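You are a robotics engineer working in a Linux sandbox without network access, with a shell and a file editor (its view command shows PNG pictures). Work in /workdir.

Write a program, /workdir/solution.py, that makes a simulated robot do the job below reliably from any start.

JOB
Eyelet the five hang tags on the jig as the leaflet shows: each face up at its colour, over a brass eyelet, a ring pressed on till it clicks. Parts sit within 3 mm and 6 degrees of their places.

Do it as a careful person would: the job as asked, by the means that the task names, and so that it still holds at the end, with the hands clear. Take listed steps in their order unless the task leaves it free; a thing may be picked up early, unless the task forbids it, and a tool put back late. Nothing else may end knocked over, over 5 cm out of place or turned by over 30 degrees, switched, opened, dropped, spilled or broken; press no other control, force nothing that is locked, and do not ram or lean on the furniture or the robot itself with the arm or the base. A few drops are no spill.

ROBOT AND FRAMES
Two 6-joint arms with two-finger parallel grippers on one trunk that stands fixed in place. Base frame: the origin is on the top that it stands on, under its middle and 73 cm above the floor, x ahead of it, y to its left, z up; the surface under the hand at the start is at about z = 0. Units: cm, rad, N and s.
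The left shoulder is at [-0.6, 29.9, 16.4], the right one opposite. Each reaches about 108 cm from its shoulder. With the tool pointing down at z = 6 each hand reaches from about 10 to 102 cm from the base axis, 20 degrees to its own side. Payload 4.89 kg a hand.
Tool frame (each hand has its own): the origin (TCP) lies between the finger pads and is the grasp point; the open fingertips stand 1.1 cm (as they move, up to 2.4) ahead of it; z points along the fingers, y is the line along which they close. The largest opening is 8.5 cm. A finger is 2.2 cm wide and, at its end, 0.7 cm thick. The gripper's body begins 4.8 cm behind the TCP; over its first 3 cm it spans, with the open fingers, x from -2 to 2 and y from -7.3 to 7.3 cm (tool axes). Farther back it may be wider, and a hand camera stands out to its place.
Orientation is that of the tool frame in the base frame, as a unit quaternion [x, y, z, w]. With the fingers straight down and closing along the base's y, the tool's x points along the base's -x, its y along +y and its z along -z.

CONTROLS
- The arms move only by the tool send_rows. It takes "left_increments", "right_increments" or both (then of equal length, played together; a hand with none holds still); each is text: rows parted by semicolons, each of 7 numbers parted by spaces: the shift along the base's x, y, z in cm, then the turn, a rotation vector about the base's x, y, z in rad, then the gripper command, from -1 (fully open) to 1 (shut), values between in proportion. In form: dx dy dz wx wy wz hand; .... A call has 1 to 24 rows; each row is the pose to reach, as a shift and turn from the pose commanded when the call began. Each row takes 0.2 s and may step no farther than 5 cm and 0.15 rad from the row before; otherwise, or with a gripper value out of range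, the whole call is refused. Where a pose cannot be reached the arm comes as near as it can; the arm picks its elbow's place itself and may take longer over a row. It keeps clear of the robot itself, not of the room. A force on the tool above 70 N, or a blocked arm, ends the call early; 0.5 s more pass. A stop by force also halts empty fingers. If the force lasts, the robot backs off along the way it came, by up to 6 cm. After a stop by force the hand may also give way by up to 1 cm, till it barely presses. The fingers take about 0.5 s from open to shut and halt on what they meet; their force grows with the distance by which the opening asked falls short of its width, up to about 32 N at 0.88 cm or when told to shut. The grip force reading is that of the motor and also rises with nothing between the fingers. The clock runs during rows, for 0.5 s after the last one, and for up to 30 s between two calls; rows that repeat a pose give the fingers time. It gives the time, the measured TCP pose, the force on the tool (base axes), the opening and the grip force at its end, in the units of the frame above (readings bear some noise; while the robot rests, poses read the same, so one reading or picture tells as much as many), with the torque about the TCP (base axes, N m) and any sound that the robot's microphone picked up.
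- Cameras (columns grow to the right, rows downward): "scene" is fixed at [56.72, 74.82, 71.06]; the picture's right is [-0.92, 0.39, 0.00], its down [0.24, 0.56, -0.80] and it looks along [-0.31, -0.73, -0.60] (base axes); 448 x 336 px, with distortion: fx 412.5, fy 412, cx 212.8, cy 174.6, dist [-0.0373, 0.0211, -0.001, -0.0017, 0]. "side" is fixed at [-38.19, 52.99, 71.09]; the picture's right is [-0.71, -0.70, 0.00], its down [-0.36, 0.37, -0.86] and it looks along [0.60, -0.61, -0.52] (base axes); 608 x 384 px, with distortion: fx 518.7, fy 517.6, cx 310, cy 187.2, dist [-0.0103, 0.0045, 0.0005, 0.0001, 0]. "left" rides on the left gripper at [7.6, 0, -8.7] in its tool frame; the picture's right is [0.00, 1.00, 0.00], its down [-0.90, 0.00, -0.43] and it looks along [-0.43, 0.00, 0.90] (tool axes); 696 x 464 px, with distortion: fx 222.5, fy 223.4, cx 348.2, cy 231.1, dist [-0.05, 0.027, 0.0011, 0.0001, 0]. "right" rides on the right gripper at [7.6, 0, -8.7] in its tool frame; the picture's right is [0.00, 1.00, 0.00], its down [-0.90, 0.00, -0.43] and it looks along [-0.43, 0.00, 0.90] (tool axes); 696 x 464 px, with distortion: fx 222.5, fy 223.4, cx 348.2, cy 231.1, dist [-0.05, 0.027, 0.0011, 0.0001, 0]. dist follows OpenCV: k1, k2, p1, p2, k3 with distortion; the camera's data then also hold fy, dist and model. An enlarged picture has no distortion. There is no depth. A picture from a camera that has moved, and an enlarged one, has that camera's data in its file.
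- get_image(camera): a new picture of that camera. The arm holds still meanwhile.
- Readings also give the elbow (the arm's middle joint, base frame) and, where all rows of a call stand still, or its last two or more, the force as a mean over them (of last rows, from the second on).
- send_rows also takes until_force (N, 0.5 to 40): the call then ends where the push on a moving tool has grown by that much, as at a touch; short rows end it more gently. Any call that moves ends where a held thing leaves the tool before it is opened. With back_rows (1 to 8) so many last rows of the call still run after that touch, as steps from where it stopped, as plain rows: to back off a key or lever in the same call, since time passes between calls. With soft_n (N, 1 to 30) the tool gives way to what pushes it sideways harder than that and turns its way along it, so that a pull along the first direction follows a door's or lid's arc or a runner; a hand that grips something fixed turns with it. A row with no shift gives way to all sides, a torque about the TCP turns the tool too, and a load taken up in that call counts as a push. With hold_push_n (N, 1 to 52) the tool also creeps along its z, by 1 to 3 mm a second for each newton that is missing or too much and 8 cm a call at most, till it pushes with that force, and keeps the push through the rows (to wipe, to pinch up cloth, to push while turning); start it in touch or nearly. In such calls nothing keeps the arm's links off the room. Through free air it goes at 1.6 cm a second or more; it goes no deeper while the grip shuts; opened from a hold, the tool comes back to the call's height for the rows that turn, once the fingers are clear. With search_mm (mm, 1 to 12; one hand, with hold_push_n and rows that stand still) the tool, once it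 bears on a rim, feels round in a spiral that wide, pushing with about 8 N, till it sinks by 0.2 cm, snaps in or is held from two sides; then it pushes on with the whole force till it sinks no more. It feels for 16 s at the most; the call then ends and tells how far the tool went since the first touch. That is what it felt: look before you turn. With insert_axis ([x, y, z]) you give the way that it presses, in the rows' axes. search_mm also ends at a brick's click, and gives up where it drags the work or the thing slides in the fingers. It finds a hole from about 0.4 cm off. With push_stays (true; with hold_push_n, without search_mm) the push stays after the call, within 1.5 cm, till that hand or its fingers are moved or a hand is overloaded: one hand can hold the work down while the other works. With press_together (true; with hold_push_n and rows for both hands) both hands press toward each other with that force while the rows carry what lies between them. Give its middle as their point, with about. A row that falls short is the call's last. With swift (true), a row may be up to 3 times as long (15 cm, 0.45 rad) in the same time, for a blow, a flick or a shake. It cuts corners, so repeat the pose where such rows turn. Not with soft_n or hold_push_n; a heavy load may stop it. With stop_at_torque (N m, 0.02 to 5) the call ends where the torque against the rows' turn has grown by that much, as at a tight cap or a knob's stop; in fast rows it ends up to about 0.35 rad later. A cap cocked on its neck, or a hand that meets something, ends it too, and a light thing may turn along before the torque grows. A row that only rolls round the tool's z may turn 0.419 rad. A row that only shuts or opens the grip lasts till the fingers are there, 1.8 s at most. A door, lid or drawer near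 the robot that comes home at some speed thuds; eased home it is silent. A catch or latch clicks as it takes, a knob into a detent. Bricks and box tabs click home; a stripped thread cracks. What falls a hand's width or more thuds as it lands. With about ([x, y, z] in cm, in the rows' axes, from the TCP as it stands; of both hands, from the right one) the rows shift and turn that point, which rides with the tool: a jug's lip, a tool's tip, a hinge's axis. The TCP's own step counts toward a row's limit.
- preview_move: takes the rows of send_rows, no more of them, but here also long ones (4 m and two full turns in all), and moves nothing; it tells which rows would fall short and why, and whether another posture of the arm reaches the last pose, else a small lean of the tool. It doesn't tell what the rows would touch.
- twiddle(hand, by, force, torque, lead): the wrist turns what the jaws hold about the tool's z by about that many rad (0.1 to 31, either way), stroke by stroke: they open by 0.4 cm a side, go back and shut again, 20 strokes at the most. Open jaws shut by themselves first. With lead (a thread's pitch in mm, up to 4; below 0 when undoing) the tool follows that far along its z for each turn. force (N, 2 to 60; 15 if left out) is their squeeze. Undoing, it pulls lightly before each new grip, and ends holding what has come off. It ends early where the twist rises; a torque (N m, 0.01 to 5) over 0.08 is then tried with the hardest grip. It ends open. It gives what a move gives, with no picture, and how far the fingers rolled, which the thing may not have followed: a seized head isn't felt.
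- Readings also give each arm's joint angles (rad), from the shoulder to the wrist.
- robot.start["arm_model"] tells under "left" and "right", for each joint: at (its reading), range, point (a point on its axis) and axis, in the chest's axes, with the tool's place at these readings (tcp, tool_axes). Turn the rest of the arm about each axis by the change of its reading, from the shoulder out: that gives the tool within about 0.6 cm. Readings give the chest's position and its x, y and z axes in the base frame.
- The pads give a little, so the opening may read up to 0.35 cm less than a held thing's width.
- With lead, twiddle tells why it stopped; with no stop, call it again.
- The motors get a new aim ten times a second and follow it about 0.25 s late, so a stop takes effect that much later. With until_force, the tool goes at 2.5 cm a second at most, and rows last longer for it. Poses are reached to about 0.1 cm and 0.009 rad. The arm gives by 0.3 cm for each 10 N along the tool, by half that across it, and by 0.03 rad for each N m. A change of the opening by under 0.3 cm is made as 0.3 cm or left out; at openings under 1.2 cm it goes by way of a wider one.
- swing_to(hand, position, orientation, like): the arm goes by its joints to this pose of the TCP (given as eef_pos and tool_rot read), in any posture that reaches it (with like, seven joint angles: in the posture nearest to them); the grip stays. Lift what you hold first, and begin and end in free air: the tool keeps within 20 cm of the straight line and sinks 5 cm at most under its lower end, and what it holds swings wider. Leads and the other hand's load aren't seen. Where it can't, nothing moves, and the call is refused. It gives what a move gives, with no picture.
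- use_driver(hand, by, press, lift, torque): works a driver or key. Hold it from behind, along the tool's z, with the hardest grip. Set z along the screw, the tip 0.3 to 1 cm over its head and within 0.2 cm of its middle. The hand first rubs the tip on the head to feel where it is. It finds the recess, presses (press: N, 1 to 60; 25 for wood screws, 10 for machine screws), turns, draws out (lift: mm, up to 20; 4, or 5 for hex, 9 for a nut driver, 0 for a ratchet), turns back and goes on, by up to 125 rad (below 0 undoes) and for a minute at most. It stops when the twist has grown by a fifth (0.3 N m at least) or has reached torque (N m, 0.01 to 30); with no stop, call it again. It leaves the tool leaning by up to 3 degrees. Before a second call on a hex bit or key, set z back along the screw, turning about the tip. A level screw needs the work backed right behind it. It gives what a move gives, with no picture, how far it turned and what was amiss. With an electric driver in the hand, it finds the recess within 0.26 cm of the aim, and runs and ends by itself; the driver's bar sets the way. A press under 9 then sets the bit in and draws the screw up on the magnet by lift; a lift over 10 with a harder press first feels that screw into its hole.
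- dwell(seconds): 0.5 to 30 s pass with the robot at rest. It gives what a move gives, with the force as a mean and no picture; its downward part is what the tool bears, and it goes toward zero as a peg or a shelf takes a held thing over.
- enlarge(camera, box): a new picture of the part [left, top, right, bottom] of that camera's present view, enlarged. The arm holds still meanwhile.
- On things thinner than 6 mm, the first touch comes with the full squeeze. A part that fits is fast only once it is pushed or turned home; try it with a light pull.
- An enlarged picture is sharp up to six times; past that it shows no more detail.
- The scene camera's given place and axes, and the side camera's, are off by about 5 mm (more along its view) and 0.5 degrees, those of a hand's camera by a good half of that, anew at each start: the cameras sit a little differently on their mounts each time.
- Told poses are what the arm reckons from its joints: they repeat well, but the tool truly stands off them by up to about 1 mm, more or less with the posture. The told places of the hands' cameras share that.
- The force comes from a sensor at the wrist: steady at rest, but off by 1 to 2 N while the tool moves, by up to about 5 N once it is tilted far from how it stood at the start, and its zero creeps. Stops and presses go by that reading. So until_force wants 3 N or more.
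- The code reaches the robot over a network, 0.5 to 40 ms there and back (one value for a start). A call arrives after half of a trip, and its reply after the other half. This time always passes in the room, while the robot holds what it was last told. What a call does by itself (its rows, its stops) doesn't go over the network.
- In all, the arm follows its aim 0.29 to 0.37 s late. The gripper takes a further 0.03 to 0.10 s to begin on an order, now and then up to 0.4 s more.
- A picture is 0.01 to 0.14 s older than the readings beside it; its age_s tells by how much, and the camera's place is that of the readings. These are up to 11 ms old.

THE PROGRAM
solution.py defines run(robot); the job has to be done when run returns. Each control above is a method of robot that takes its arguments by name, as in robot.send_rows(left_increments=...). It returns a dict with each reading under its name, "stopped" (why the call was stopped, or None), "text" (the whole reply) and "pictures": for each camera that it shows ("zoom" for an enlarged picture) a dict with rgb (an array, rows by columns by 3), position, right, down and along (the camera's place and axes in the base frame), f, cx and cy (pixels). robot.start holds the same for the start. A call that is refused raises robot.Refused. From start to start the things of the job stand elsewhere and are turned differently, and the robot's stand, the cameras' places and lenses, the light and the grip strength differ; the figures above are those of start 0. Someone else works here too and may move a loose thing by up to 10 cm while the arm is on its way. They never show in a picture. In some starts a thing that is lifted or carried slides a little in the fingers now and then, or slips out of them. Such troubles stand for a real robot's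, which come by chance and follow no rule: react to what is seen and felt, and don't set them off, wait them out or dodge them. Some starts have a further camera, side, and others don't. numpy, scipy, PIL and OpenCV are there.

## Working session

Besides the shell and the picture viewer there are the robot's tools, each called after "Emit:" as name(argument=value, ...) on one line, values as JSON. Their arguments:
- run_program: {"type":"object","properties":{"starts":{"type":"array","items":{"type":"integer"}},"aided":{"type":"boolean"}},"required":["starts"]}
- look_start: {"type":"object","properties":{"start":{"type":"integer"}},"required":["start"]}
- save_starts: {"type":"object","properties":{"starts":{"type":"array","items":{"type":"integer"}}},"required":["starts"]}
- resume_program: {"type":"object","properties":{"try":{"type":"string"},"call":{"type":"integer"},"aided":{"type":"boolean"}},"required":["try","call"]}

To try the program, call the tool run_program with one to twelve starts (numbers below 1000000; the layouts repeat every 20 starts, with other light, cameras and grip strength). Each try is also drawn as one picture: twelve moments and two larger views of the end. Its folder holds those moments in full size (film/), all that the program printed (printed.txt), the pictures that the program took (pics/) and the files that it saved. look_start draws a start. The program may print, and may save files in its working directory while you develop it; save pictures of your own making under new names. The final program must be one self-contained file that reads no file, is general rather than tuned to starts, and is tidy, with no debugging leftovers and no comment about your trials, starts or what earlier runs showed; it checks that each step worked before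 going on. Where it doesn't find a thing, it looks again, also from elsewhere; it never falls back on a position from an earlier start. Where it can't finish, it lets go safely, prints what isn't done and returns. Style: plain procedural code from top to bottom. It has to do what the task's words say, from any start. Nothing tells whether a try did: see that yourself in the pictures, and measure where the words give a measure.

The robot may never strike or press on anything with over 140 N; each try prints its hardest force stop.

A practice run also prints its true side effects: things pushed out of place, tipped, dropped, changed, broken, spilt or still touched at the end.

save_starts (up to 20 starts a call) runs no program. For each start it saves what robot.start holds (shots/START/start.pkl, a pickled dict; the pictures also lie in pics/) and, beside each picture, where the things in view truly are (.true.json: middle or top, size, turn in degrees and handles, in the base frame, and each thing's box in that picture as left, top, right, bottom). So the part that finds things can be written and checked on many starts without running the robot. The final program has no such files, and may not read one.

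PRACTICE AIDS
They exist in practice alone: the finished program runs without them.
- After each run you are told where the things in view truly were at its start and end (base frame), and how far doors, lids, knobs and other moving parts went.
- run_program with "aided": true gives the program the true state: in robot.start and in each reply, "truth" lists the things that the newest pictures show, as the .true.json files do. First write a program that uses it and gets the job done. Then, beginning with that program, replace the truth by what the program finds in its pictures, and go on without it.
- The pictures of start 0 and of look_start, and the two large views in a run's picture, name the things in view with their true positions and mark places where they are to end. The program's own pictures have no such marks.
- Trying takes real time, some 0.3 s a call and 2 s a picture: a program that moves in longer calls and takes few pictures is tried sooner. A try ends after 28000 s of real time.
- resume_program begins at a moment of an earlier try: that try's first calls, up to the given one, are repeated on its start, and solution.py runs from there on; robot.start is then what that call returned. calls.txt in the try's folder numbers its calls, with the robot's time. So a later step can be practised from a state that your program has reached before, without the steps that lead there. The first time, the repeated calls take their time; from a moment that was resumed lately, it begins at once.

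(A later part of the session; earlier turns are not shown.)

```bash
cd /workdir; cat dev/src/20_shapes.py dev/src/30_vision.py
```

```text
# ---------------------------------------------------------------- shapes of the things
# A shape holds points on its rims (place, outward normal, which way the adjoining flat face looks,
# whether the rim shows even where it is no outline), its round walls, and solids that hide things.

def round_rim(radius, z, face, crease=False, hole=False, at=(0, 0), count=36):
    angle = around(count)
    out = np.c_[np.cos(angle), np.sin(angle), 0 * angle]
    return np.c_[out * radius + (*at, z), -out if hole else out, np.tile((face, crease), (count, 1))]


def straight_rim(corners, z, face, crease=False, spacing=0.4, inset=0.2):
    """Rim of a polygon whose corners run anticlockwise."""
    rows = []
    for a, b in zip(np.array(corners, float), np.roll(corners, -1, axis=0)):
        length = np.linalg.norm(b - a)
        along = (b - a) / length
        for s in np.linspace(inset, length - inset, max(2, int(length / spacing))):
            rows.append([*(a + s * along), z, along[1], -along[0], 0, face, crease])
    return np.array(rows)


def rectangle(x, y, half_x, half_y):
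    return [(x - half_x, y - half_y), (x + half_x, y - half_y), (x + half_x, y + half_y), (x - half_x, y + half_y)]


def block(low, high, bore=-1.0):
    return np.eye(4), np.array(low, float), np.array(high, float), bore, np.inf


def tube(bore, radius, z0, z1, at=(0, 0)):
    return frame((*at, 0)), np.array([-radius, -radius, z0]), np.array([radius, radius, z1]), bore, radius


def solids_at(solids, pose):
    return [(pose @ solid[0], *solid[1:]) for solid in solids]


def eyelet_shape():
    """Origin under the flange, z up the barrel."""
    rims = [round_rim(FLANGE_R, 0, -1, count=48), round_rim(FLANGE_R, FLANGE_H, 1, count=48),
            round_rim(BARREL_R, FLANGE_H, -1, count=24), round_rim(BARREL_R, SHOULDER_H, 1, True, count=24),
            round_rim(LIP_R, EYELET_H, 1, True, count=24), round_rim(BORE_R, EYELET_H, 1, True, True),
            round_rim(BORE_R, 0, -1, True, True, count=24)]
    solids = [tube(BORE_R, FLANGE_R, 0, FLANGE_H), tube(BORE_R, BARREL_R, 0, SHOULDER_H),
              tube(BORE_R, LIP_R, 0, EYELET_H)]
    return dict(rims=np.vstack(rims), walls=[(BARREL_R, FLANGE_H, SHOULDER_H)], solids=solids, size=1.3, level=0.6)


def ring_shape():
    """Origin in the middle of the lower face."""
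    rims = [round_rim(RING_R, 0, -1, True, count=48), round_rim(RING_R, RING_H, 1, True, count=48),
            round_rim(RING_BORE_R, 0, -1, True, True), round_rim(RING_BORE_R, RING_H, 1, True, True)]
    return dict(rims=np.vstack(rims), walls=[(RING_R, 0, RING_H)], solids=[tube(RING_BORE_R, RING_R, 0, RING_H)],
                size=1.3, level=0.45)


def tag_shape():
    """Origin under the hole, x toward the pointed end."""
    half = TAG_W / 2
    outline = [(-TAG_TAIL, -half), (TAG_NOSE - TAG_CUT, -half), (TAG_NOSE, TAG_CUT - half),
               (TAG_NOSE, half - TAG_CUT), (TAG_NOSE - TAG_CUT, half), (-TAG_TAIL, half)]
    rims = [straight_rim(outline, z, face, spacing=0.25, inset=0.35) for z, face in ((0, -1), (TAG_H, 1))]
    rims += [round_rim(HOLE_R, z, face, hole=True) for z, face in ((0, -1), (TAG_H, 1))]
    solids = [block((-TAG_TAIL, -half, 0), (TAG_NOSE - TAG_CUT, half, TAG_H), HOLE_R),
              block((0, TAG_CUT - half, 0), (TAG_NOSE, half - TAG_CUT, TAG_H), HOLE_R)]
    return dict(rims=np.vstack(rims), walls=[], solids=solids, size=8.7, level=TAG_H)


def anvil_shape():
    """Origin in the middle of its top."""
    pin = PIN_TOP - ANVIL_H
    rims = [round_rim(ANVIL_R, -ANVIL_H, -1, count=60), round_rim(ANVIL_R, 0, 1, True, count=60),
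            round_rim(PIN_TIP_R, pin, 1, True, count=16)]
    solids = [tube(-1, ANVIL_R, -ANVIL_H, 0), tube(-1, PIN_R, 0, pin - 0.3), tube(-1, PIN_TIP_R, 0, pin)]
    return dict(rims=np.vstack(rims), walls=[(ANVIL_R, -ANVIL_H, 0)], solids=solids, size=1.5, level=0.0)


def leaflet_shape():
    """Origin in the middle of its foot, x pointing behind it. Only the foot's edge and corners are drawn."""
    rims = straight_rim(rectangle(30, 0, 30, LEAFLET_HALF), 0, 1, True, spacing=0.5)
    return dict(rims=rims[rims[:, 0] < 2], walls=[], solids=[], size=LEAFLET_HALF, level=0.0)


SHAPES = {"eyelet": eyelet_shape(), "ring": ring_shape(), "tag": tag_shape(), "anvil": anvil_shape(),
          "leaflet": leaflet_shape()}
TAG_HOLE = dict(SHAPES["tag"], rims=np.vstack([round_rim(HOLE_R, z, face, hole=True) for z, face in ((0, -1), (TAG_H, 1))]))


def seat(station, kind):
    """Where a part belongs, in the jig's frame."""
    height = ANVIL_H + (PARTS[kind]["seat"] if kind in PARTS else 0)
    return frame((STATION_X[station], ANVIL_Y, height), (0, 0, np.pi / 2))


def jig_shape(laid, outline=True):
    """The jig with the (station, kind) pairs laid on it; the plate's bevelled outline is no exact edge.

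    Origin in the middle of the plate's top, x along the row, y from the rests toward the anvils.
    """
    rims = [straight_rim(rectangle(0, 0, *np.subtract(PLATE_HALF, 0.08)), 0, 1, spacing=0.8, inset=0.6)] * outline
    solids = [block((-PLATE_HALF[0], -PLATE_HALF[1], -PLATE_H), (*PLATE_HALF, -0.03))]
    for x in STATION_X:
        rest = rectangle(x, REST_Y, *REST_HALF)
        rims += [round_rim(ANVIL_R, z, face, at=(x, ANVIL_Y), count=24) for z, face in ((0, -1), (ANVIL_H, 1))]
        rims += [straight_rim(rest, 0, -1, inset=0.3), straight_rim(rest, REST_H, 1, inset=0.3),
                 straight_rim(rectangle(x + PATCH_AT[0], PATCH_AT[1], *PATCH_HALF), 0, 1, True, inset=0.3)]
        solids += [tube(-1, ANVIL_R, 0, ANVIL_H, (x, ANVIL_Y)), tube(-1, PIN_R, 0, PIN_TOP, (x, ANVIL_Y)),
                   block((*rest[0], 0), (*rest[2], REST_H))]
        for ear in (x - EAR_X, x + EAR_X):
            solids.append(block((ear - 0.3, rest[0][1] - 0.1, 0.6), (ear + 0.3, rest[2][1] + 0.1, PIN_TOP)))
    for station, kind in laid:
        pose, own = seat(station, kind), SHAPES[kind]["rims"][::3]
        rims.append(np.c_[carry(pose, own[:, :3]), own[:, 3:6] @ pose[:3, :3].T, own[:, 6:]])
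        solids += solids_at(SHAPES[kind]["solids"], pose)
    return dict(rims=np.vstack(rims), walls=[], solids=solids, size=18.0, level=0.3)


def finger_tip(opening):
    """How far the fingertips stand ahead of the TCP: each finger swings on a link."""
    return np.sqrt(5.75 ** 2 - (opening / 2 - 0.55) ** 2) - 3.3


def gripper_solids(opening, margin=0.0):
    """Pads, finger backs and body in the tool frame."""
    tip, gap = finger_tip(opening), opening / 2
    parts = [((-2.0, -7.3, -8.0), (2.0, 7.3, -4.8))]
    for low, high in (((-1.1, gap, tip - 3.8), (1.1, gap + 0.75, tip)),
                      ((-0.75, gap + 0.7, tip - 3.8), (0.75, gap + 1.4, tip - 0.55)),
                      ((-1.9, min(gap, 1.0), -8.0), (1.9, 7.3, tip - 4.4)),
                      ((-1.4, gap, tip - 5.0), (1.4, gap + 2.2, tip - 3.2))):
        parts += [(low, high), ((low[0], -high[1], low[2]), (high[0], -low[1], high[2]))]
    return [block(np.array(low) - margin, np.array(high) + margin) for low, high in parts]


def hidden(points, eye, solids):
    """Which points a solid hides from the eye."""
    covered = np.zeros(len(points), bool)
    for pose, low, high, bore, radius in solids:
        start = (points - pose[:3, 3]) @ pose[:3, :3]
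        ray = (eye - points) @ pose[:3, :3] + 1e-9
        a, b = (low + 0.01 - start) / ray, (high - 0.01 - start) / ray
        first, last = np.maximum(np.minimum(a, b).max(1), 0), np.minimum(np.maximum(a, b).min(1), 1)
        hit = first < last
        if hit.any() and (bore > 0 or np.isfinite(radius)):
            start, ray = start[:, :2], ray[:, :2]
            nearest = np.clip(-(start * ray).sum(1) / (ray * ray).sum(1), first, last)
            near, enter, leave = (np.linalg.norm(start + t[:, None] * ray, axis=1) for t in (nearest, first, last))
            hit &= (near < radius - 0.01) & (np.maximum(enter, leave) > bore + 0.01)
        covered |= hit
    return covered


def shown_edges(shape, pose, eye, blockers=()):
    """Points and tangents, in the shape's frame, of the edges that the eye sees."""
    own_eye = carry(inv(pose), eye)
    rims = shape["rims"]
    sight = own_eye - rims[:, :3]
    side, flat = (sight * rims[:, 3:6]).sum(1) > 0, sight[:, 2] * rims[:, 6] > 0
    rims = rims[(side ^ flat) | (side & flat & (rims[:, 7] > 0))]
    points, tangents = [rims[:, :3]], [np.cross(UP, rims[:, 3:6])]
    away = np.hypot(*own_eye[:2])
    for radius, z0, z1 in shape["walls"]:
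        if away > 3 * radius:
            heights = np.linspace(z0 + 0.12, z1 - 0.12, 2 + int(5 * away / np.linalg.norm(own_eye)))
            for turn in np.array([-1, 1]) * np.arccos(radius / away):
                points.append(radius * direction(bearing(own_eye) + turn) + heights[:, None] * UP)
                tangents.append(np.tile(UP, (len(heights), 1)))
    points, tangents = np.vstack(points), np.vstack(tangents)
    seen = ~hidden(points, own_eye, shape["solids"]) & ~hidden(carry(pose, points), eye, blockers)
    return points[seen], tangents[seen]


# ---------------------------------------------------------------- fitting shapes to pictures

def camera_pose(picture):
    pose = frame(picture["position"])
    pose[:3, :3] = Rotation.from_matrix(np.c_[picture["right"], picture["down"], picture["along"]]).as_matrix()
    return pose


def lens_of(picture):
    dist = picture.get("dist")
    return (picture["f"], picture.get("fy") or picture["f"], picture["cx"] - 0.5, picture["cy"] - 0.5,
            np.zeros(5) if dist is None else np.array(dist, float))


def to_pixels(camera, lens, points):
    """Pixels of points in the base frame; what lies far outside the view is sent off the picture."""
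    fx, fy, cx, cy, (k1, k2, p1, p2, k3) = lens
    local = (points - camera[:3, 3]) @ camera[:3, :3]
    depth = np.maximum(local[..., 2], 0.01)
    x, y = np.clip(local[..., 0] / depth, -3, 3), np.clip(local[..., 1] / depth, -3, 3)
    r2 = x * x + y * y
    bend = 1 + r2 * (k1 + r2 * (k2 + r2 * k3))
    return np.stack([fx * (x * bend + 2 * p1 * x * y + p2 * (r2 + 2 * x * x)) + cx,
                     fy * (y * bend + 2 * p2 * x * y + p1 * (r2 + 2 * y * y)) + cy], -1)


def make_view(picture, mount, mount_error, opening):
    """A hand camera's picture with the camera's corrected pose and the gripper that blocks its sight."""
    told = camera_pose(picture)
    tool = told @ inv(mount)
    image = cv2.GaussianBlur(np.asarray(picture["rgb"], np.float32), (0, 0), 0.9)
    return dict(image=image, lens=lens_of(picture), told=told, camera=told @ mount_error, tool=tool,
                opening=opening, gripper=solids_at(gripper_solids(opening), tool))


def sample(image, pixels):
    pixels = pixels.astype(np.float32)
    return cv2.remap(image, pixels[..., 0], pixels[..., 1], cv2.INTER_CUBIC, borderMode=cv2.BORDER_REPLICATE)


def in_picture(view, pixels, margin=3):
    height, width = view["image"].shape[:2]
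    return ((pixels > margin) & (pixels < (width - 1 - margin, height - 1 - margin))).all(-1)


def colour_at(view, points, blockers=()):
    """Median colour of the points that can be seen, or None."""
    pixels = to_pixels(view["camera"], view["lens"], points)
    seen = in_picture(view, pixels) & ~hidden(points, view["camera"][:3, 3], view["gripper"] + list(blockers))
    return np.median(sample(view["image"], pixels[None, seen])[0], axis=0) if seen.mean() > 0.3 else None


def plan_view(view, centre, half, scale):
    """The picture laid out on the level plane through centre: image, its points, and where it is valid."""
    steps = np.arange(-half, half + 1) / scale
    points = centre + np.stack([*np.meshgrid(steps, steps), np.zeros((len(steps),) * 2)], -1)
    pixels = to_pixels(view["camera"], view["lens"], points)
    shrink = view["lens"][0] / np.linalg.norm(view["camera"][:3, 3] - centre) / scale
    image = cv2.GaussianBlur(view["image"], (0, 0), 0.4 * shrink) if shrink > 1.5 else view["image"]
    coarse = points[::3, ::3]
    free = ~hidden(coarse.reshape(-1, 3), view["camera"][:3, 3], view["gripper"]).reshape(coarse.shape[:2])
    free = free.repeat(3, 0).repeat(3, 1)[:len(steps), :len(steps)]
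    return sample(image, pixels), points, in_picture(view, pixels) & free


def edge_maps(image, valid):
    """For eight directions, how plainly (0 to 1) an edge runs across that direction at each pixel."""
    tone = cv2.GaussianBlur(np.sqrt(np.maximum(image, 0) + 8), (0, 0), 0.8)
    gx, gy = cv2.Sobel(tone, cv2.CV_32F, 1, 0) / 8, cv2.Sobel(tone, cv2.CV_32F, 0, 1) / 8
    xx, xy, yy = (gx * gx).sum(2), (gx * gy).sum(2), (gy * gy).sum(2)
    floor = 0.02 + 4 * np.median((xx + yy)[valid]) if valid.any() else 1.0
    maps = []
    for angle in np.arange(8) * np.pi / 8:
        c, s = np.cos(angle), np.sin(angle)
        across = xx * c * c + 2 * xy * c * s + yy * s * s
        maps.append(np.where(valid, across / (across + 3 * (xx + yy - across) + floor), 0.2).astype(np.float32))
    return maps


def search(view, shape, guesses, reach, scale, blockers=(), count=1):
    """Slides each guess over its level by up to reach. Gives the best (score, pose) pairs, well apart."""
    eye = view["camera"][:3, 3]
    centre = carry(guesses[0], (0, 0, shape["level"]))
    slide = int(np.ceil(reach * scale))
    half = slide + int((1.15 * shape["size"] + 1.0) * scale)
    image, _, valid = plan_view(view, centre, half, scale)
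    maps = edge_maps(image, valid)
    best = np.zeros((2 * slide + 1,) * 2, np.float32)
    which = np.zeros(best.shape, int)
    for index, guess in enumerate(guesses):
        points, tangents = shown_edges(shape, guess, eye, blockers)
        if len(points) < 12:
            continue
        ends = carry(guess, np.stack([points, points + 0.01 * tangents]))
        cast = (eye + (ends - eye) * (centre[2] - eye[2]) / (ends[..., 2:] - eye[2]) - centre)[..., :2] * scale
        run = cast[1] - cast[0]
        turns = np.round(np.arctan2(run[:, 0], -run[:, 1]) * 8 / np.pi).astype(int) % 8
        cells = np.clip(np.round(cast[0]).astype(int) + half - slide, 0, 2 * (half - slide))
        total = np.zeros_like(best)
        for (column, row), turn in zip(cells, turns):
            total += maps[turn][row:row + len(best), column:column + len(best)]
        total /= len(cells) + 8
        which[total > best] = index
        best = np.maximum(best, total)
    found = []
    for _ in range(count):
        row, column = np.unravel_index(best.argmax(), best.shape)
        shift = np.array([column - slide, row - slide, 0]) / scale
        found.append((float(best[row, column]), shifted(guesses[which[row, column]], shift)))
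        cv2.circle(best, (int(column), int(row)), int(1.5 * scale), 0, -1)
    return found


def match_edges(view, points, tangents, reach):
    """Finds the nearest clear edge across each point. Gives its pixel, its normal and a weight."""
    pixels = to_pixels(view["camera"], view["lens"], points)
    run = to_pixels(view["camera"], view["lens"], points + 0.01 * tangents) - pixels
    run /= np.linalg.norm(run, axis=1, keepdims=True) + 1e-12
    normals = run[:, ::-1] * (1, -1)
    offsets = np.arange(-reach - 1, reach + 1.01, 0.5)
    across = pixels[:, None] + offsets[:, None] * normals[:, None]
    profile = sum(sample(view["image"], across + along * run[:, None]) for along in (-1.5, 0, 1.5)) / 3
    slope = np.linalg.norm(profile[:, 2:] - profile[:, :-2], axis=2)
    before, here, after = slope[:, :-2], slope[:, 1:-1], slope[:, 2:]
    offsets = offsets[2:-2]
    contrast = here / np.sqrt(np.maximum(profile[:, 2:-2].mean(2), 0) + 20)
    merit = np.sqrt(contrast) * np.exp(-0.7 * (offsets / reach) ** 2) * ((here >= before) & (here >= after))
    pick = np.arange(len(points)), merit.argmax(1)
    a, b, c = before[pick], here[pick], after[pick]
    offset = offsets[pick[1]] + 0.5 * np.clip((a - c) / (2 * (a - 2 * b + c) - 1e-6), -0.5, 0.5)
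    weights = (merit[pick] > 0) * contrast[pick] ** 2 / (contrast[pick] ** 2 + 0.3 ** 2)
    return pixels + offset[:, None] * normals, normals, weights * in_picture(view, pixels, reach + 2)


def solve(misfit, weights, start, spread, tolerance):
    """Robust least squares on the edges' misfit; each unknown is held toward 0 by its spread."""
    unknowns = start.copy()
    for _ in range(3):
        errors = misfit(unknowns)
        slopes = np.stack([(misfit(unknowns + step) - errors) / 1e-4 for step in 1e-4 * np.eye(len(spread))], 1)
        trust = weights / (1 + (errors / tolerance) ** 2) / EDGE_ERROR ** 2
        normal = slopes.T @ (slopes * trust[:, None]) + np.diag(spread ** -2.0)
        unknowns = unknowns - np.linalg.solve(normal, slopes.T @ (trust * errors) + unknowns / spread ** 2)
    return unknowns


def edge_pairs(view, shape, pose, reach, blockers=()):
    """The shape's points that the view shows, each with the picture's edge nearest to it."""
    points, tangents = shown_edges(shape, pose, view["camera"][:3, 3], view["gripper"] + list(blockers))
    inside = in_picture(view, to_pixels(view["camera"], view["lens"], carry(pose, points)), reach + 2)
    if inside.sum() < 20:
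        return None
    points, tangents = points[inside], tangents[inside]
    return (points, *match_edges(view, carry(pose, points), tangents @ pose[:3, :3].T, reach))


def misfit_of(pairs, camera, lens, pose):
    points, pixels, normals, _ = pairs
    return ((to_pixels(camera, lens, carry(pose, points)) - pixels) * normals).sum(1)


def fit(view, shape, pose, spread, reach, blockers=(), expected=None):
    """Draws a shape onto the edges within reach (cm) of it.

    spread says how far it may stray from the expected pose, in that pose's axes.
    Gives the share of its edges that the picture confirms, and the pose.
    """
    expected = pose if expected is None else expected
    step = change(np.eye(4), inv(expected) @ pose)
    widest = max(3.0, reach * view["lens"][0] / np.linalg.norm(pose[:3, 3] - view["camera"][:3, 3]))
    for span in np.r_[np.geomspace(widest, 2, 2 + int(2.5 * np.log(widest / 2))), 2]:
        pairs = edge_pairs(view, shape, pose, span, blockers)
        if pairs is None:
            return 0.0, pose
        step = solve(lambda trial: misfit_of(pairs, view["camera"], view["lens"], stepped(expected, trial)),
                     pairs[3], step, np.array(spread, float), 0.2 + 0.25 * span)
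        pose = stepped(expected, step)
    errors = misfit_of(pairs, view["camera"], view["lens"], pose)
    return float(np.mean(pairs[3] * np.exp(-(errors / 1.5) ** 2))), pose
```

```bash
cd /workdir; cat dev/src/40_motion.py dev/src/50_plan.py
```

```text
# ---------------------------------------------------------------- the robot: readings, pictures, moves

def read_tool(reading, hand):
    return frame(reading[hand + "_eef_pos"], Rotation.from_quat(reading[hand + "_tool_rot"]).as_rotvec())


def tool_now(job, hand):
    return read_tool(job["reading"], hand)


def opening_now(job, hand):
    return job["reading"][hand + "_width"]


def new_job(robot):
    job = dict(robot=robot, reading=robot.start, jig=None, leaflet=None, loose=[], homes=[], failed=[],
               laid=set(), pressed=set(), clicks=0)
    for hand in HANDS:
        picture, tool = robot.start["pictures"][hand], read_tool(robot.start, hand)
        foot = np.add(robot.start["arm_model"][hand]["point"][0], robot.start["chest position"]) * (1, 1, 0)
        job[hand] = dict(mount=inv(tool) @ camera_pose(picture), mount_error=np.eye(4), lens=lens_of(picture),
                         picture_size=np.array(np.shape(picture["rgb"])[1::-1]), foot=foot, aim=tool,
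                         opening=FULL_OPENING, held=None, parked=False, patches=None)
    return job


def camera_at(job, hand, tool):
    return tool @ job[hand]["mount"] @ job[hand]["mount_error"]


def look(job, hand, kind=None, pose=None, margin=0.0):
    """A picture from a hand's camera; with kind and pose, enlarged to that thing and a margin round it."""
    arm = job[hand]
    if kind is None:
        picture = job["robot"].get_image(camera=hand)["pictures"][hand]
    else:
        camera, size = camera_at(job, hand, tool_now(job, hand)), arm["picture_size"]
        pixels = to_pixels(camera, arm["lens"], carry(pose, SHAPES[kind]["rims"][:, :3]))
        border = margin * arm["lens"][0] / max(5.0, (pose[:3, 3] - camera[:3, 3]) @ camera[:3, 2])
        half = size / 2 * np.clip(((np.ptp(pixels, axis=0) + 2 * border) / size).max(), 1 / 6, 0.95)
        middle = np.clip((pixels.min(0) + pixels.max(0)) / 2, half, size - half)
        box = [int(round(value)) for value in (*(middle - half), *(middle + half))]
        picture = job["robot"].enlarge(camera=hand, box=box)["pictures"]["zoom"]
    return make_view(picture, arm["mount"], arm["mount_error"], opening_now(job, hand))


def rows_for(job, hand, poses):
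    arm = job[hand]
    grip = np.clip(1 - 2 * arm["opening"] / FULL_OPENING, -1, 1)
    rows, turn = [], np.zeros(3)
    for pose in poses:
        step = change(arm["aim"], pose)
        # Past half a turn, a rotation vector has to grow on instead of flipping over.
        axis = step[3:] / (np.linalg.norm(step[3:]) + 1e-12)
        turn = step[3:] + 2 * np.pi * axis * np.round((turn - step[3:]) @ axis / (2 * np.pi))
        rows.append(" ".join("%.4f" % value for value in (*step[:3], *turn, grip)))
    return {hand + "_increments": ";".join(rows)}


def play(job, hand, poses, pressing=False, **options):
    """One call through the poses. Gives the reason why it did not run out, or None."""
    arm = job[hand]
    try:
        reply = job["reading"] = job["robot"].send_rows(**rows_for(job, hand, poses), **options)
    except job["robot"].Refused as refusal:
        return str(refusal)
    trouble = reply["stopped"] or next((name for name in reply if "out of reach" in name), None)
    job["clicks"] += any(sound in str(reply.get("heard")) for sound in ("snap", "click"))
    # Rows count from the commanded pose, which the readings follow only to within a joint's step.
    error = change(poses[-1], tool_now(job, hand))
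    if trouble or not pressing:
        steady = not trouble and np.linalg.norm(error[:3]) < 0.2
        arm["aim"] = nudged(poses[-1], error * (0.35 if steady else 1.0))
    else:
        arm["aim"] = poses[-1]
    arm["parked"] = False
    return trouble


def steps_through(start, waypoints, stride):
    poses = []
    for goal in waypoints:
        step = change(start, goal)
        count = max(1, int(np.ceil(max(np.linalg.norm(step[:3]) / stride, np.linalg.norm(step[3:]) / 0.14))))
        poses += [nudged(start, step * (index + 1) / count) for index in range(count)]
        start = goal
    return poses


def move(job, hand, waypoints, stride=3.5, **options):
    """Straight moves through the waypoints. Gives the reason why the hand did not arrive, or None."""
    poses = steps_through(job[hand]["aim"], waypoints, stride) + [waypoints[-1]]
    while poses:
        count = len(poses) if len(poses) <= 21 else 18
        trouble = play(job, hand, poses[:count], **options)
        if trouble:
            return trouble
        poses = poses[count:]
    return None


def set_opening(job, hand, opening):
    job[hand]["opening"] = opening
    play(job, hand, [job[hand]["aim"]] * 3)
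    return opening_now(job, hand)


def rise(job, hand, height):
    return move(job, hand, [shifted(job[hand]["aim"], height * UP)], stride=1.5)


def lower(job, hand, goal, axis, slow, force=4.0):
    """Comes down along axis to goal, the last slow cm gently, and stops at a touch. Gives how far it is short."""
    above = shifted(goal, slow * axis)
    if (tool_now(job, hand)[:3, 3] - above[:3, 3]) @ axis < 0.1 or not move(job, hand, [above], 1.0, until_force=6.0):
        move(job, hand, [goal], stride=0.15, until_force=force)
    return (tool_now(job, hand)[:3, 3] - goal[:3, 3]) @ axis


# ---------------------------------------------------------------- planning grips and routes

def hand_boxes(opening):
    """Lower and upper corners of boxes round the fingers, the body, the camera and the wrist, in the tool frame."""
    solids = gripper_solids(opening) + [block((-4, -4.5, -20), (4, 4.5, -8)), block((2, -4.5, -13), (10, 4.5, -6.8)),
                                        block((-6, -6, -31), (6, 6, -18))]
    return np.array([solid[1] for solid in solids]), np.array([solid[2] for solid in solids])


def clearance(tool, boxes, points):
    local = carry(inv(tool), points)
    local = local[((local > boxes[0].min(0) - 3) & (local < boxes[1].max(0) + 3)).all(1)][:, None]
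    gaps = np.maximum(np.maximum(boxes[0] - local, local - boxes[1]), 0)
    return np.sqrt((gaps ** 2).sum(2).min(initial=9.0))


def lowest(tool, boxes):
    return tool[2, 3] + np.minimum(boxes[0] * tool[2, :3], boxes[1] * tool[2, :3]).sum(1).min()


def fixed_points(job):
    """Points on the leaflet and on the robot's own post and feet."""
    points = [job[hand]["foot"] + 7.5 * direction(a) + z * UP for hand in HANDS for a in around(24) for z in (1, 4, 7)]
    points += [2.5 * direction(a) + z * UP for a in around(8) for z in range(1, 40, 2)]
    if job["leaflet"] is not None:
        face = [(z * LEAFLET_SLOPE, y, z) for z in np.arange(0, LEAFLET_H, 1.5)
                for y in np.linspace(-LEAFLET_HALF - 0.5, LEAFLET_HALF + 0.5, 25)]
        points += list(carry(job["leaflet"], face))
    return np.array(points)


def obstacle_points(job, skip=None, target=None):
    """Points on all that the hand has to keep clear of; at a target on the jig, the grip allows for what is there."""
    tops = [(x + dx, y, PIN_TOP) for x in STATION_X for dx, y in ((0, ANVIL_Y), (EAR_X, REST_Y), (-EAR_X, REST_Y))]
    on_jig = carry(job["jig"], np.vstack([jig_shape(job["laid"])["rims"][:, :3], tops]))
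    if target is not None:
        on_jig = on_jig[(np.abs(carry(inv(target), on_jig)[:, :2] + (1.0, 0)) > (3.5, 3.0)).any(1)]
    loose = [carry(part["pose"], SHAPES[part["kind"]]["rims"][::2, :3]) for part in job["loose"] if part is not skip]
    bars = np.vstack([straight_rim(rectangle(x, 0, *BAR_HALF), -0.1, 1)[:, :3] for x in STAND_BARS])
    stands = [carry(home["pose"], bars) for home in job["homes"] if home["kind"] == "tag"]
    return np.vstack([fixed_points(job), on_jig, *loose, *stands])


def heading(hand, wrist_bearing, wrist_reach):
    return wrist_bearing + SIDE[hand] * np.arcsin(WRIST_SIDE / max(wrist_reach, WRIST_SIDE))


def stance(job, hand, tool):
    """A tool pose in the arm's terms: the wrist's bearing and reach, the height, the roll, and the lean."""
    wrist = carry(tool, (0, 0, -WRIST_BACK)) - job[hand]["foot"]
    lean = lean_to(-tool[:3, 2])
    yaw, reach = tool_yaw(frame(turn=-lean) @ tool), np.hypot(*wrist[:2])
    roll = wrapped(yaw - heading(hand, bearing(wrist), reach))
    return np.array([bearing(wrist), reach, tool[2, 3], roll, *carry(spun(-yaw), lean)[:2]])


def tool_in(job, hand, held_stance):
    wrist_bearing, reach, height, roll, *lean = held_stance
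    tool = spun(roll + heading(hand, wrist_bearing, reach)) @ frame(turn=(*lean, 0)) @ tool_pose((0, 0, 0), 0)
    tool[:3, 3] = job[hand]["foot"] + reach * direction(wrist_bearing) + WRIST_BACK * tool[:3, 2]
    tool[2, 3] = height
    return tool


def within_reach(job, hand, tool):
    _, reach, _, roll, *_ = stance(job, hand, tool)
    from_other = np.hypot(*(carry(tool, (0, 0, -WRIST_BACK)) - job[other(hand)]["foot"])[:2])
    return WRIST_REACH[0] < reach < WRIST_REACH[1] and abs(roll) < ROLL_LIMIT and from_other > WRIST_REACH[0]


def routes(job, hand, start, goal):
    """Ways from start to goal that sweep round the arm's foot and never roll through the wrist's stop."""
    hub = stance(job, hand, tool_pose((30, 14 * SIDE[hand], 0), 0))[:2]
    for height, by_hub in ((TRAVEL_Z, False), (TRAVEL_Z, True), (22.0, False), (22.0, True)):
        first, last = stance(job, hand, start), stance(job, hand, goal)
        first[2], last[2] = max(first[2], height), max(last[2], height)
        if not by_hub and height == TRAVEL_Z and np.linalg.norm(change(start, goal) / (2, 2, 9, .3, .3, .3)) < 1:
            yield [goal]
        stops = [first, *[np.r_[hub, end[2:]] for end in (first, last) if by_hub], last]
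        poses = [tool_in(job, hand, first)]
        for a, b in zip(stops, stops[1:]):
            shares = np.linspace(0, 1, 41)
            fine = [tool_in(job, hand, a + share * (b - a)) for share in shares]
            steps = [np.linalg.norm(change(p, q) / (3.4, 3.4, 3.4, .135, .135, .135)) for p, q in zip(fine, fine[1:])]
            done = np.r_[0, np.cumsum(steps)]
            marks = np.interp(np.linspace(0, done[-1], int(done[-1]) + 2)[1:], done, shares)
            poses += [tool_in(job, hand, a + share * (b - a)) for share in marks]
        yield poses + [goal]


def passable(job, hand, poses):
    """Whether the robot itself finds every pose in reach."""
    chosen = poses if len(poses) <= 24 else [poses[int(at)] for at in np.linspace(0, len(poses) - 5, 20)] + poses[-4:]
    try:
        return "every row is in reach" in job["robot"].preview_move(**rows_for(job, hand, chosen))["text"]
    except job["robot"].Refused:
        return False


def clear_routes(job, hand, start, goal, load=None):
    """The routes on which the hand and its load keep clear of the leaflet and the robot's post and feet."""
    points, boxes = fixed_points(job), hand_boxes(job[hand]["opening"])
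    if load is not None:
        body = carry(load["grip"], SHAPES[load["kind"]]["rims"][:, :3])
        boxes = np.vstack([boxes[0], body.min(0)]), np.vstack([boxes[1], body.max(0)])
    needed = min(1.0, 0.8 * clearance(start, boxes, points), 0.8 * clearance(goal, boxes, points))
    for poses in routes(job, hand, start, goal):
        if all(clearance(pose, boxes, points) >= needed for pose in poses):
            yield poses


def route_to(job, hand, goal, then=()):
    """A route to goal from which the poses in then can be reached too, or None."""
    if not all(within_reach(job, hand, pose) for pose in (goal, *then)):
        return None
    for poses in clear_routes(job, hand, job[hand]["aim"], goal, job[hand]["held"]):
        if passable(job, hand, poses + list(then)):
            return poses
    return None


def park(job, hand):
    """Takes a hand up and out to its own side."""
    if not job[hand]["parked"]:
        poses = route_to(job, hand, tool_pose((38, 33 * SIDE[hand], 48), 0))
        job[hand]["parked"] = poses is not None and not move(job, hand, poses)


def other(hand):
    return HANDS[1 - HANDS.index(hand)]


def go_to(job, hand, goal):
    """Parks the other hand and takes this one to goal. Gives whether it arrived."""
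    park(job, other(hand))
    poses = route_to(job, hand, goal)
    return poses is not None and not move(job, hand, poses)


def grip_on(kind, yaw, pitch):
    """The tool's pose in a part's frame. A leaning hand grips near the lower corner of its pads."""
    part = PARTS[kind]
    corner = min(1.0, 1.6 * abs(pitch))
    height = part["tips"] + (PAD_HALF - corner) * abs(np.sin(pitch))
    pad = (-np.sign(pitch) * corner, 0, finger_tip(part["width"]))
    return tool_pose((part["grip_x"], 0, height), yaw, pitch) @ inv(frame(pad))


def round_grips(part):
    """Ways to take an upright round part: the tool's pose, the part's pose in the tool's frame, the width, a cost."""
    kind, pose, width = part["kind"], part["pose"], PARTS[part["kind"]]["width"]
    boxes = hand_boxes(width + 1.0)
    for yaw in around(16):
        for pitch, offset in [(pitch, 0.0) for pitch in PITCHES] + [(0.0, 0.6), (0.0, -0.6)]:
            tool = pose @ shifted(grip_on(kind, yaw, pitch), offset * direction(yaw))
            if lowest(tool, boxes) > foot_of(part)[2] + 0.05:
                yield dict(kind=kind, tool=tool, grip=inv(tool) @ pose, width=width, sink=0.0,
                           cost=2.5 * abs(pitch) + 0.7 * abs(offset))


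def tag_grips(part):
    """Ways to take a tag by its long edges. Over something else, the hand sinks the last bit only as far as it can."""
    pose = part["pose"]
    # The hand follows only half of a sideways slant, so that the lower finger still gets down beside the tag.
    slant = np.arcsin(pose[2, 1]) / 2
    base = stepped(pose, (0, 0, -abs(slant) * TAG_W / 2, -slant, 0, 0))
    # Off its stand a tag can be pinched only with the pads' corners: their flat ends would ride up on it.
    on_stand = abs(pose[2, 3] - MAT_H - STAND_H) < 0.25 and tilt(pose) < 0.06
    for yaw in around(2):
        for pitch in PITCHES[0 if on_stand else 1:5]:
            for back in (0.0, 1.0, 2.0, 3.0, 4.0):
                for sink in (0.0, 0.75):
                    tool = shifted(base @ shifted(grip_on("tag", yaw, pitch), (-back, 0, 0)), sink * UP)
                    yield dict(kind="tag", tool=tool, grip=inv(shifted(tool, -sink * UP)) @ pose, width=TAG_W,
                               sink=sink, cost=3.5 * abs(pitch) + 0.25 * back + 1.5 * sink)


def righting_grips(part):
    """Ways to take an overturned round part by its widest place and to turn it up by leaning the hand over.

    Here grip is the frame that has to be set level. From a lean under 1.2 rad the part rights itself.
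    """
    kind, pose = part["kind"], part["pose"]
    waist, body = carry(pose, (0, 0, WAIST[kind])), carry(pose, SHAPES[kind]["rims"][:, :3])
    pad, lean, toward = frame((0, 0, finger_tip(2 * RING_R) - 0.3)), tilt(pose), bearing(pose[:3, 2])
    for turn in around(16):
        yaw, sense = toward + turn, -np.sign(np.cos(turn))
        across = (body - waist) @ direction(yaw + np.pi / 2)
        middle = waist + (across.max() + across.min()) / 2 * direction(yaw + np.pi / 2)
        turnable = abs(np.sin(turn)) < 0.1 or lean > 2.9
        for back in (0.65, 0.45, 0.25, 0.0) if turnable else (0.0,):
            swing = min(lean, back + 0.7) * turnable
            tool = tool_pose(middle, yaw, -sense * back) @ inv(pad)
            level = pad @ inv(tool_pose(RING_R * UP, 0, sense * (swing - back)))
            yield dict(kind=kind, tool=tool, grip=level, width=np.ptp(across), sink=0.0, cost=4.0 * (1.35 - swing))


def hover_over(tool):
    return shifted(tool, HOVER * UP)


def drawn_back(tool):
    """The hover before a grip: a leaning hand also stands back, as it has to beside the robot's foot."""
    return shifted(hover_over(tool), -HOVER * tool[:3, 2] * (1, 1, 0))


def awkwardness(job, hand, tool, boxes, points):
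    """What speaks against a pose: little room round the hand, or a wrist near its stop. Infinite if it won't do."""
    if not (within_reach(job, hand, tool) and within_reach(job, hand, hover_over(tool))):
        return np.inf
    room = clearance(tool, boxes, points)
    return np.inf if room < 0.12 else 0.25 / min(room, 1.2) + 0.05 * stance(job, hand, tool)[3] ** 2


def set_downs(job, hand, load, target, points):
    """Tool poses that bring a load to target: (awkwardness, pose), the best first."""
    boxes = hand_boxes(load["width"] + 0.7)
    tools = [target @ spun(angle) @ inv(load["grip"]) for angle in around(1 if load["kind"] == "tag" else 16)]
    rated = [(awkwardness(job, hand, tool, boxes, points), tool) for tool in tools]
    return sorted((pair for pair in rated if pair[0] < np.inf), key=lambda pair: pair[0])


def plan_grip(job, part, grips, target):
    """A hand, a route and one of the grips with which the part can be taken and then brought to target, or None."""
    points, end_points = obstacle_points(job, skip=part), obstacle_points(job, part, target)
    near_hand = "left" if part["pose"][1, 3] > 0 else "right"
    options = []
    for grip in grips:
        tool, boxes = grip["tool"], hand_boxes(grip["width"] + 1.0)
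        cost = grip["cost"] + 0.5 * np.linalg.norm(lean_to(-tool[:3, 2]))
        cost += sum(1.5 for failed in job["failed"] if apart(failed, tool) < 1.2 and abs(failed[:3, 1] @ tool[:3, 1]) > 0.85)
        options += [(cost + awkwardness(job, hand, tool, boxes, points) + 1.5 * (hand != near_hand), hand, grip)
                    for hand in HANDS]
    tries = dict.fromkeys(HANDS, 0)
    for cost, hand, grip in sorted(options, key=lambda option: option[0]):
        ends = set_downs(job, hand, grip, target, end_points) if tries[hand] < 30 and cost < np.inf else []
        if not ends:
            continue
        tries[hand] += 1
        park(job, other(hand))
        # The last look may move the grip a little, so it must be in reach somewhat nearer to the arm's foot too.
        hover = drawn_back(grip["tool"])
        nearer = shifted(grip["tool"], 0.5 * direction(bearing(job[hand]["foot"] - hover[:3, 3])))
        poses = route_to(job, hand, hover, [stepped(nearer, (0, 0, -back, 0, 0, 0)) for back in (3.0, 1.5, 0.0)])
        onward = (way + [end] for _, end in ends[:3] for way in clear_routes(job, hand, hover, hover_over(end), grip))
        if poses is not None and any(passable(job, hand, poses + way) for way in onward):
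            return hand, poses, grip
    return None


def free_places(job, part):
    """Where a part can be set aside, the best first: a tag where it was found, others among the round parts."""
    if part["kind"] == "tag":
        return [home["pose"] for home in job["homes"] if home["station"] == part["station"]]
    homes = [foot_of(home) for home in job["homes"] if home["kind"] != "tag"]
    places = [(a + b) / 2 for index, a in enumerate(homes) for b in homes[index:]]
    points = obstacle_points(job, skip=part)
    room = [min(5.0, np.linalg.norm((points - place)[:, :2], axis=1).min()) for place in places]
    order = np.argsort([0.03 * np.linalg.norm(place - (30, 0, 0)) for place in places] - np.array(room))
    return [frame((*places[index][:2], MAT_H)) for index in order[:6]]
```

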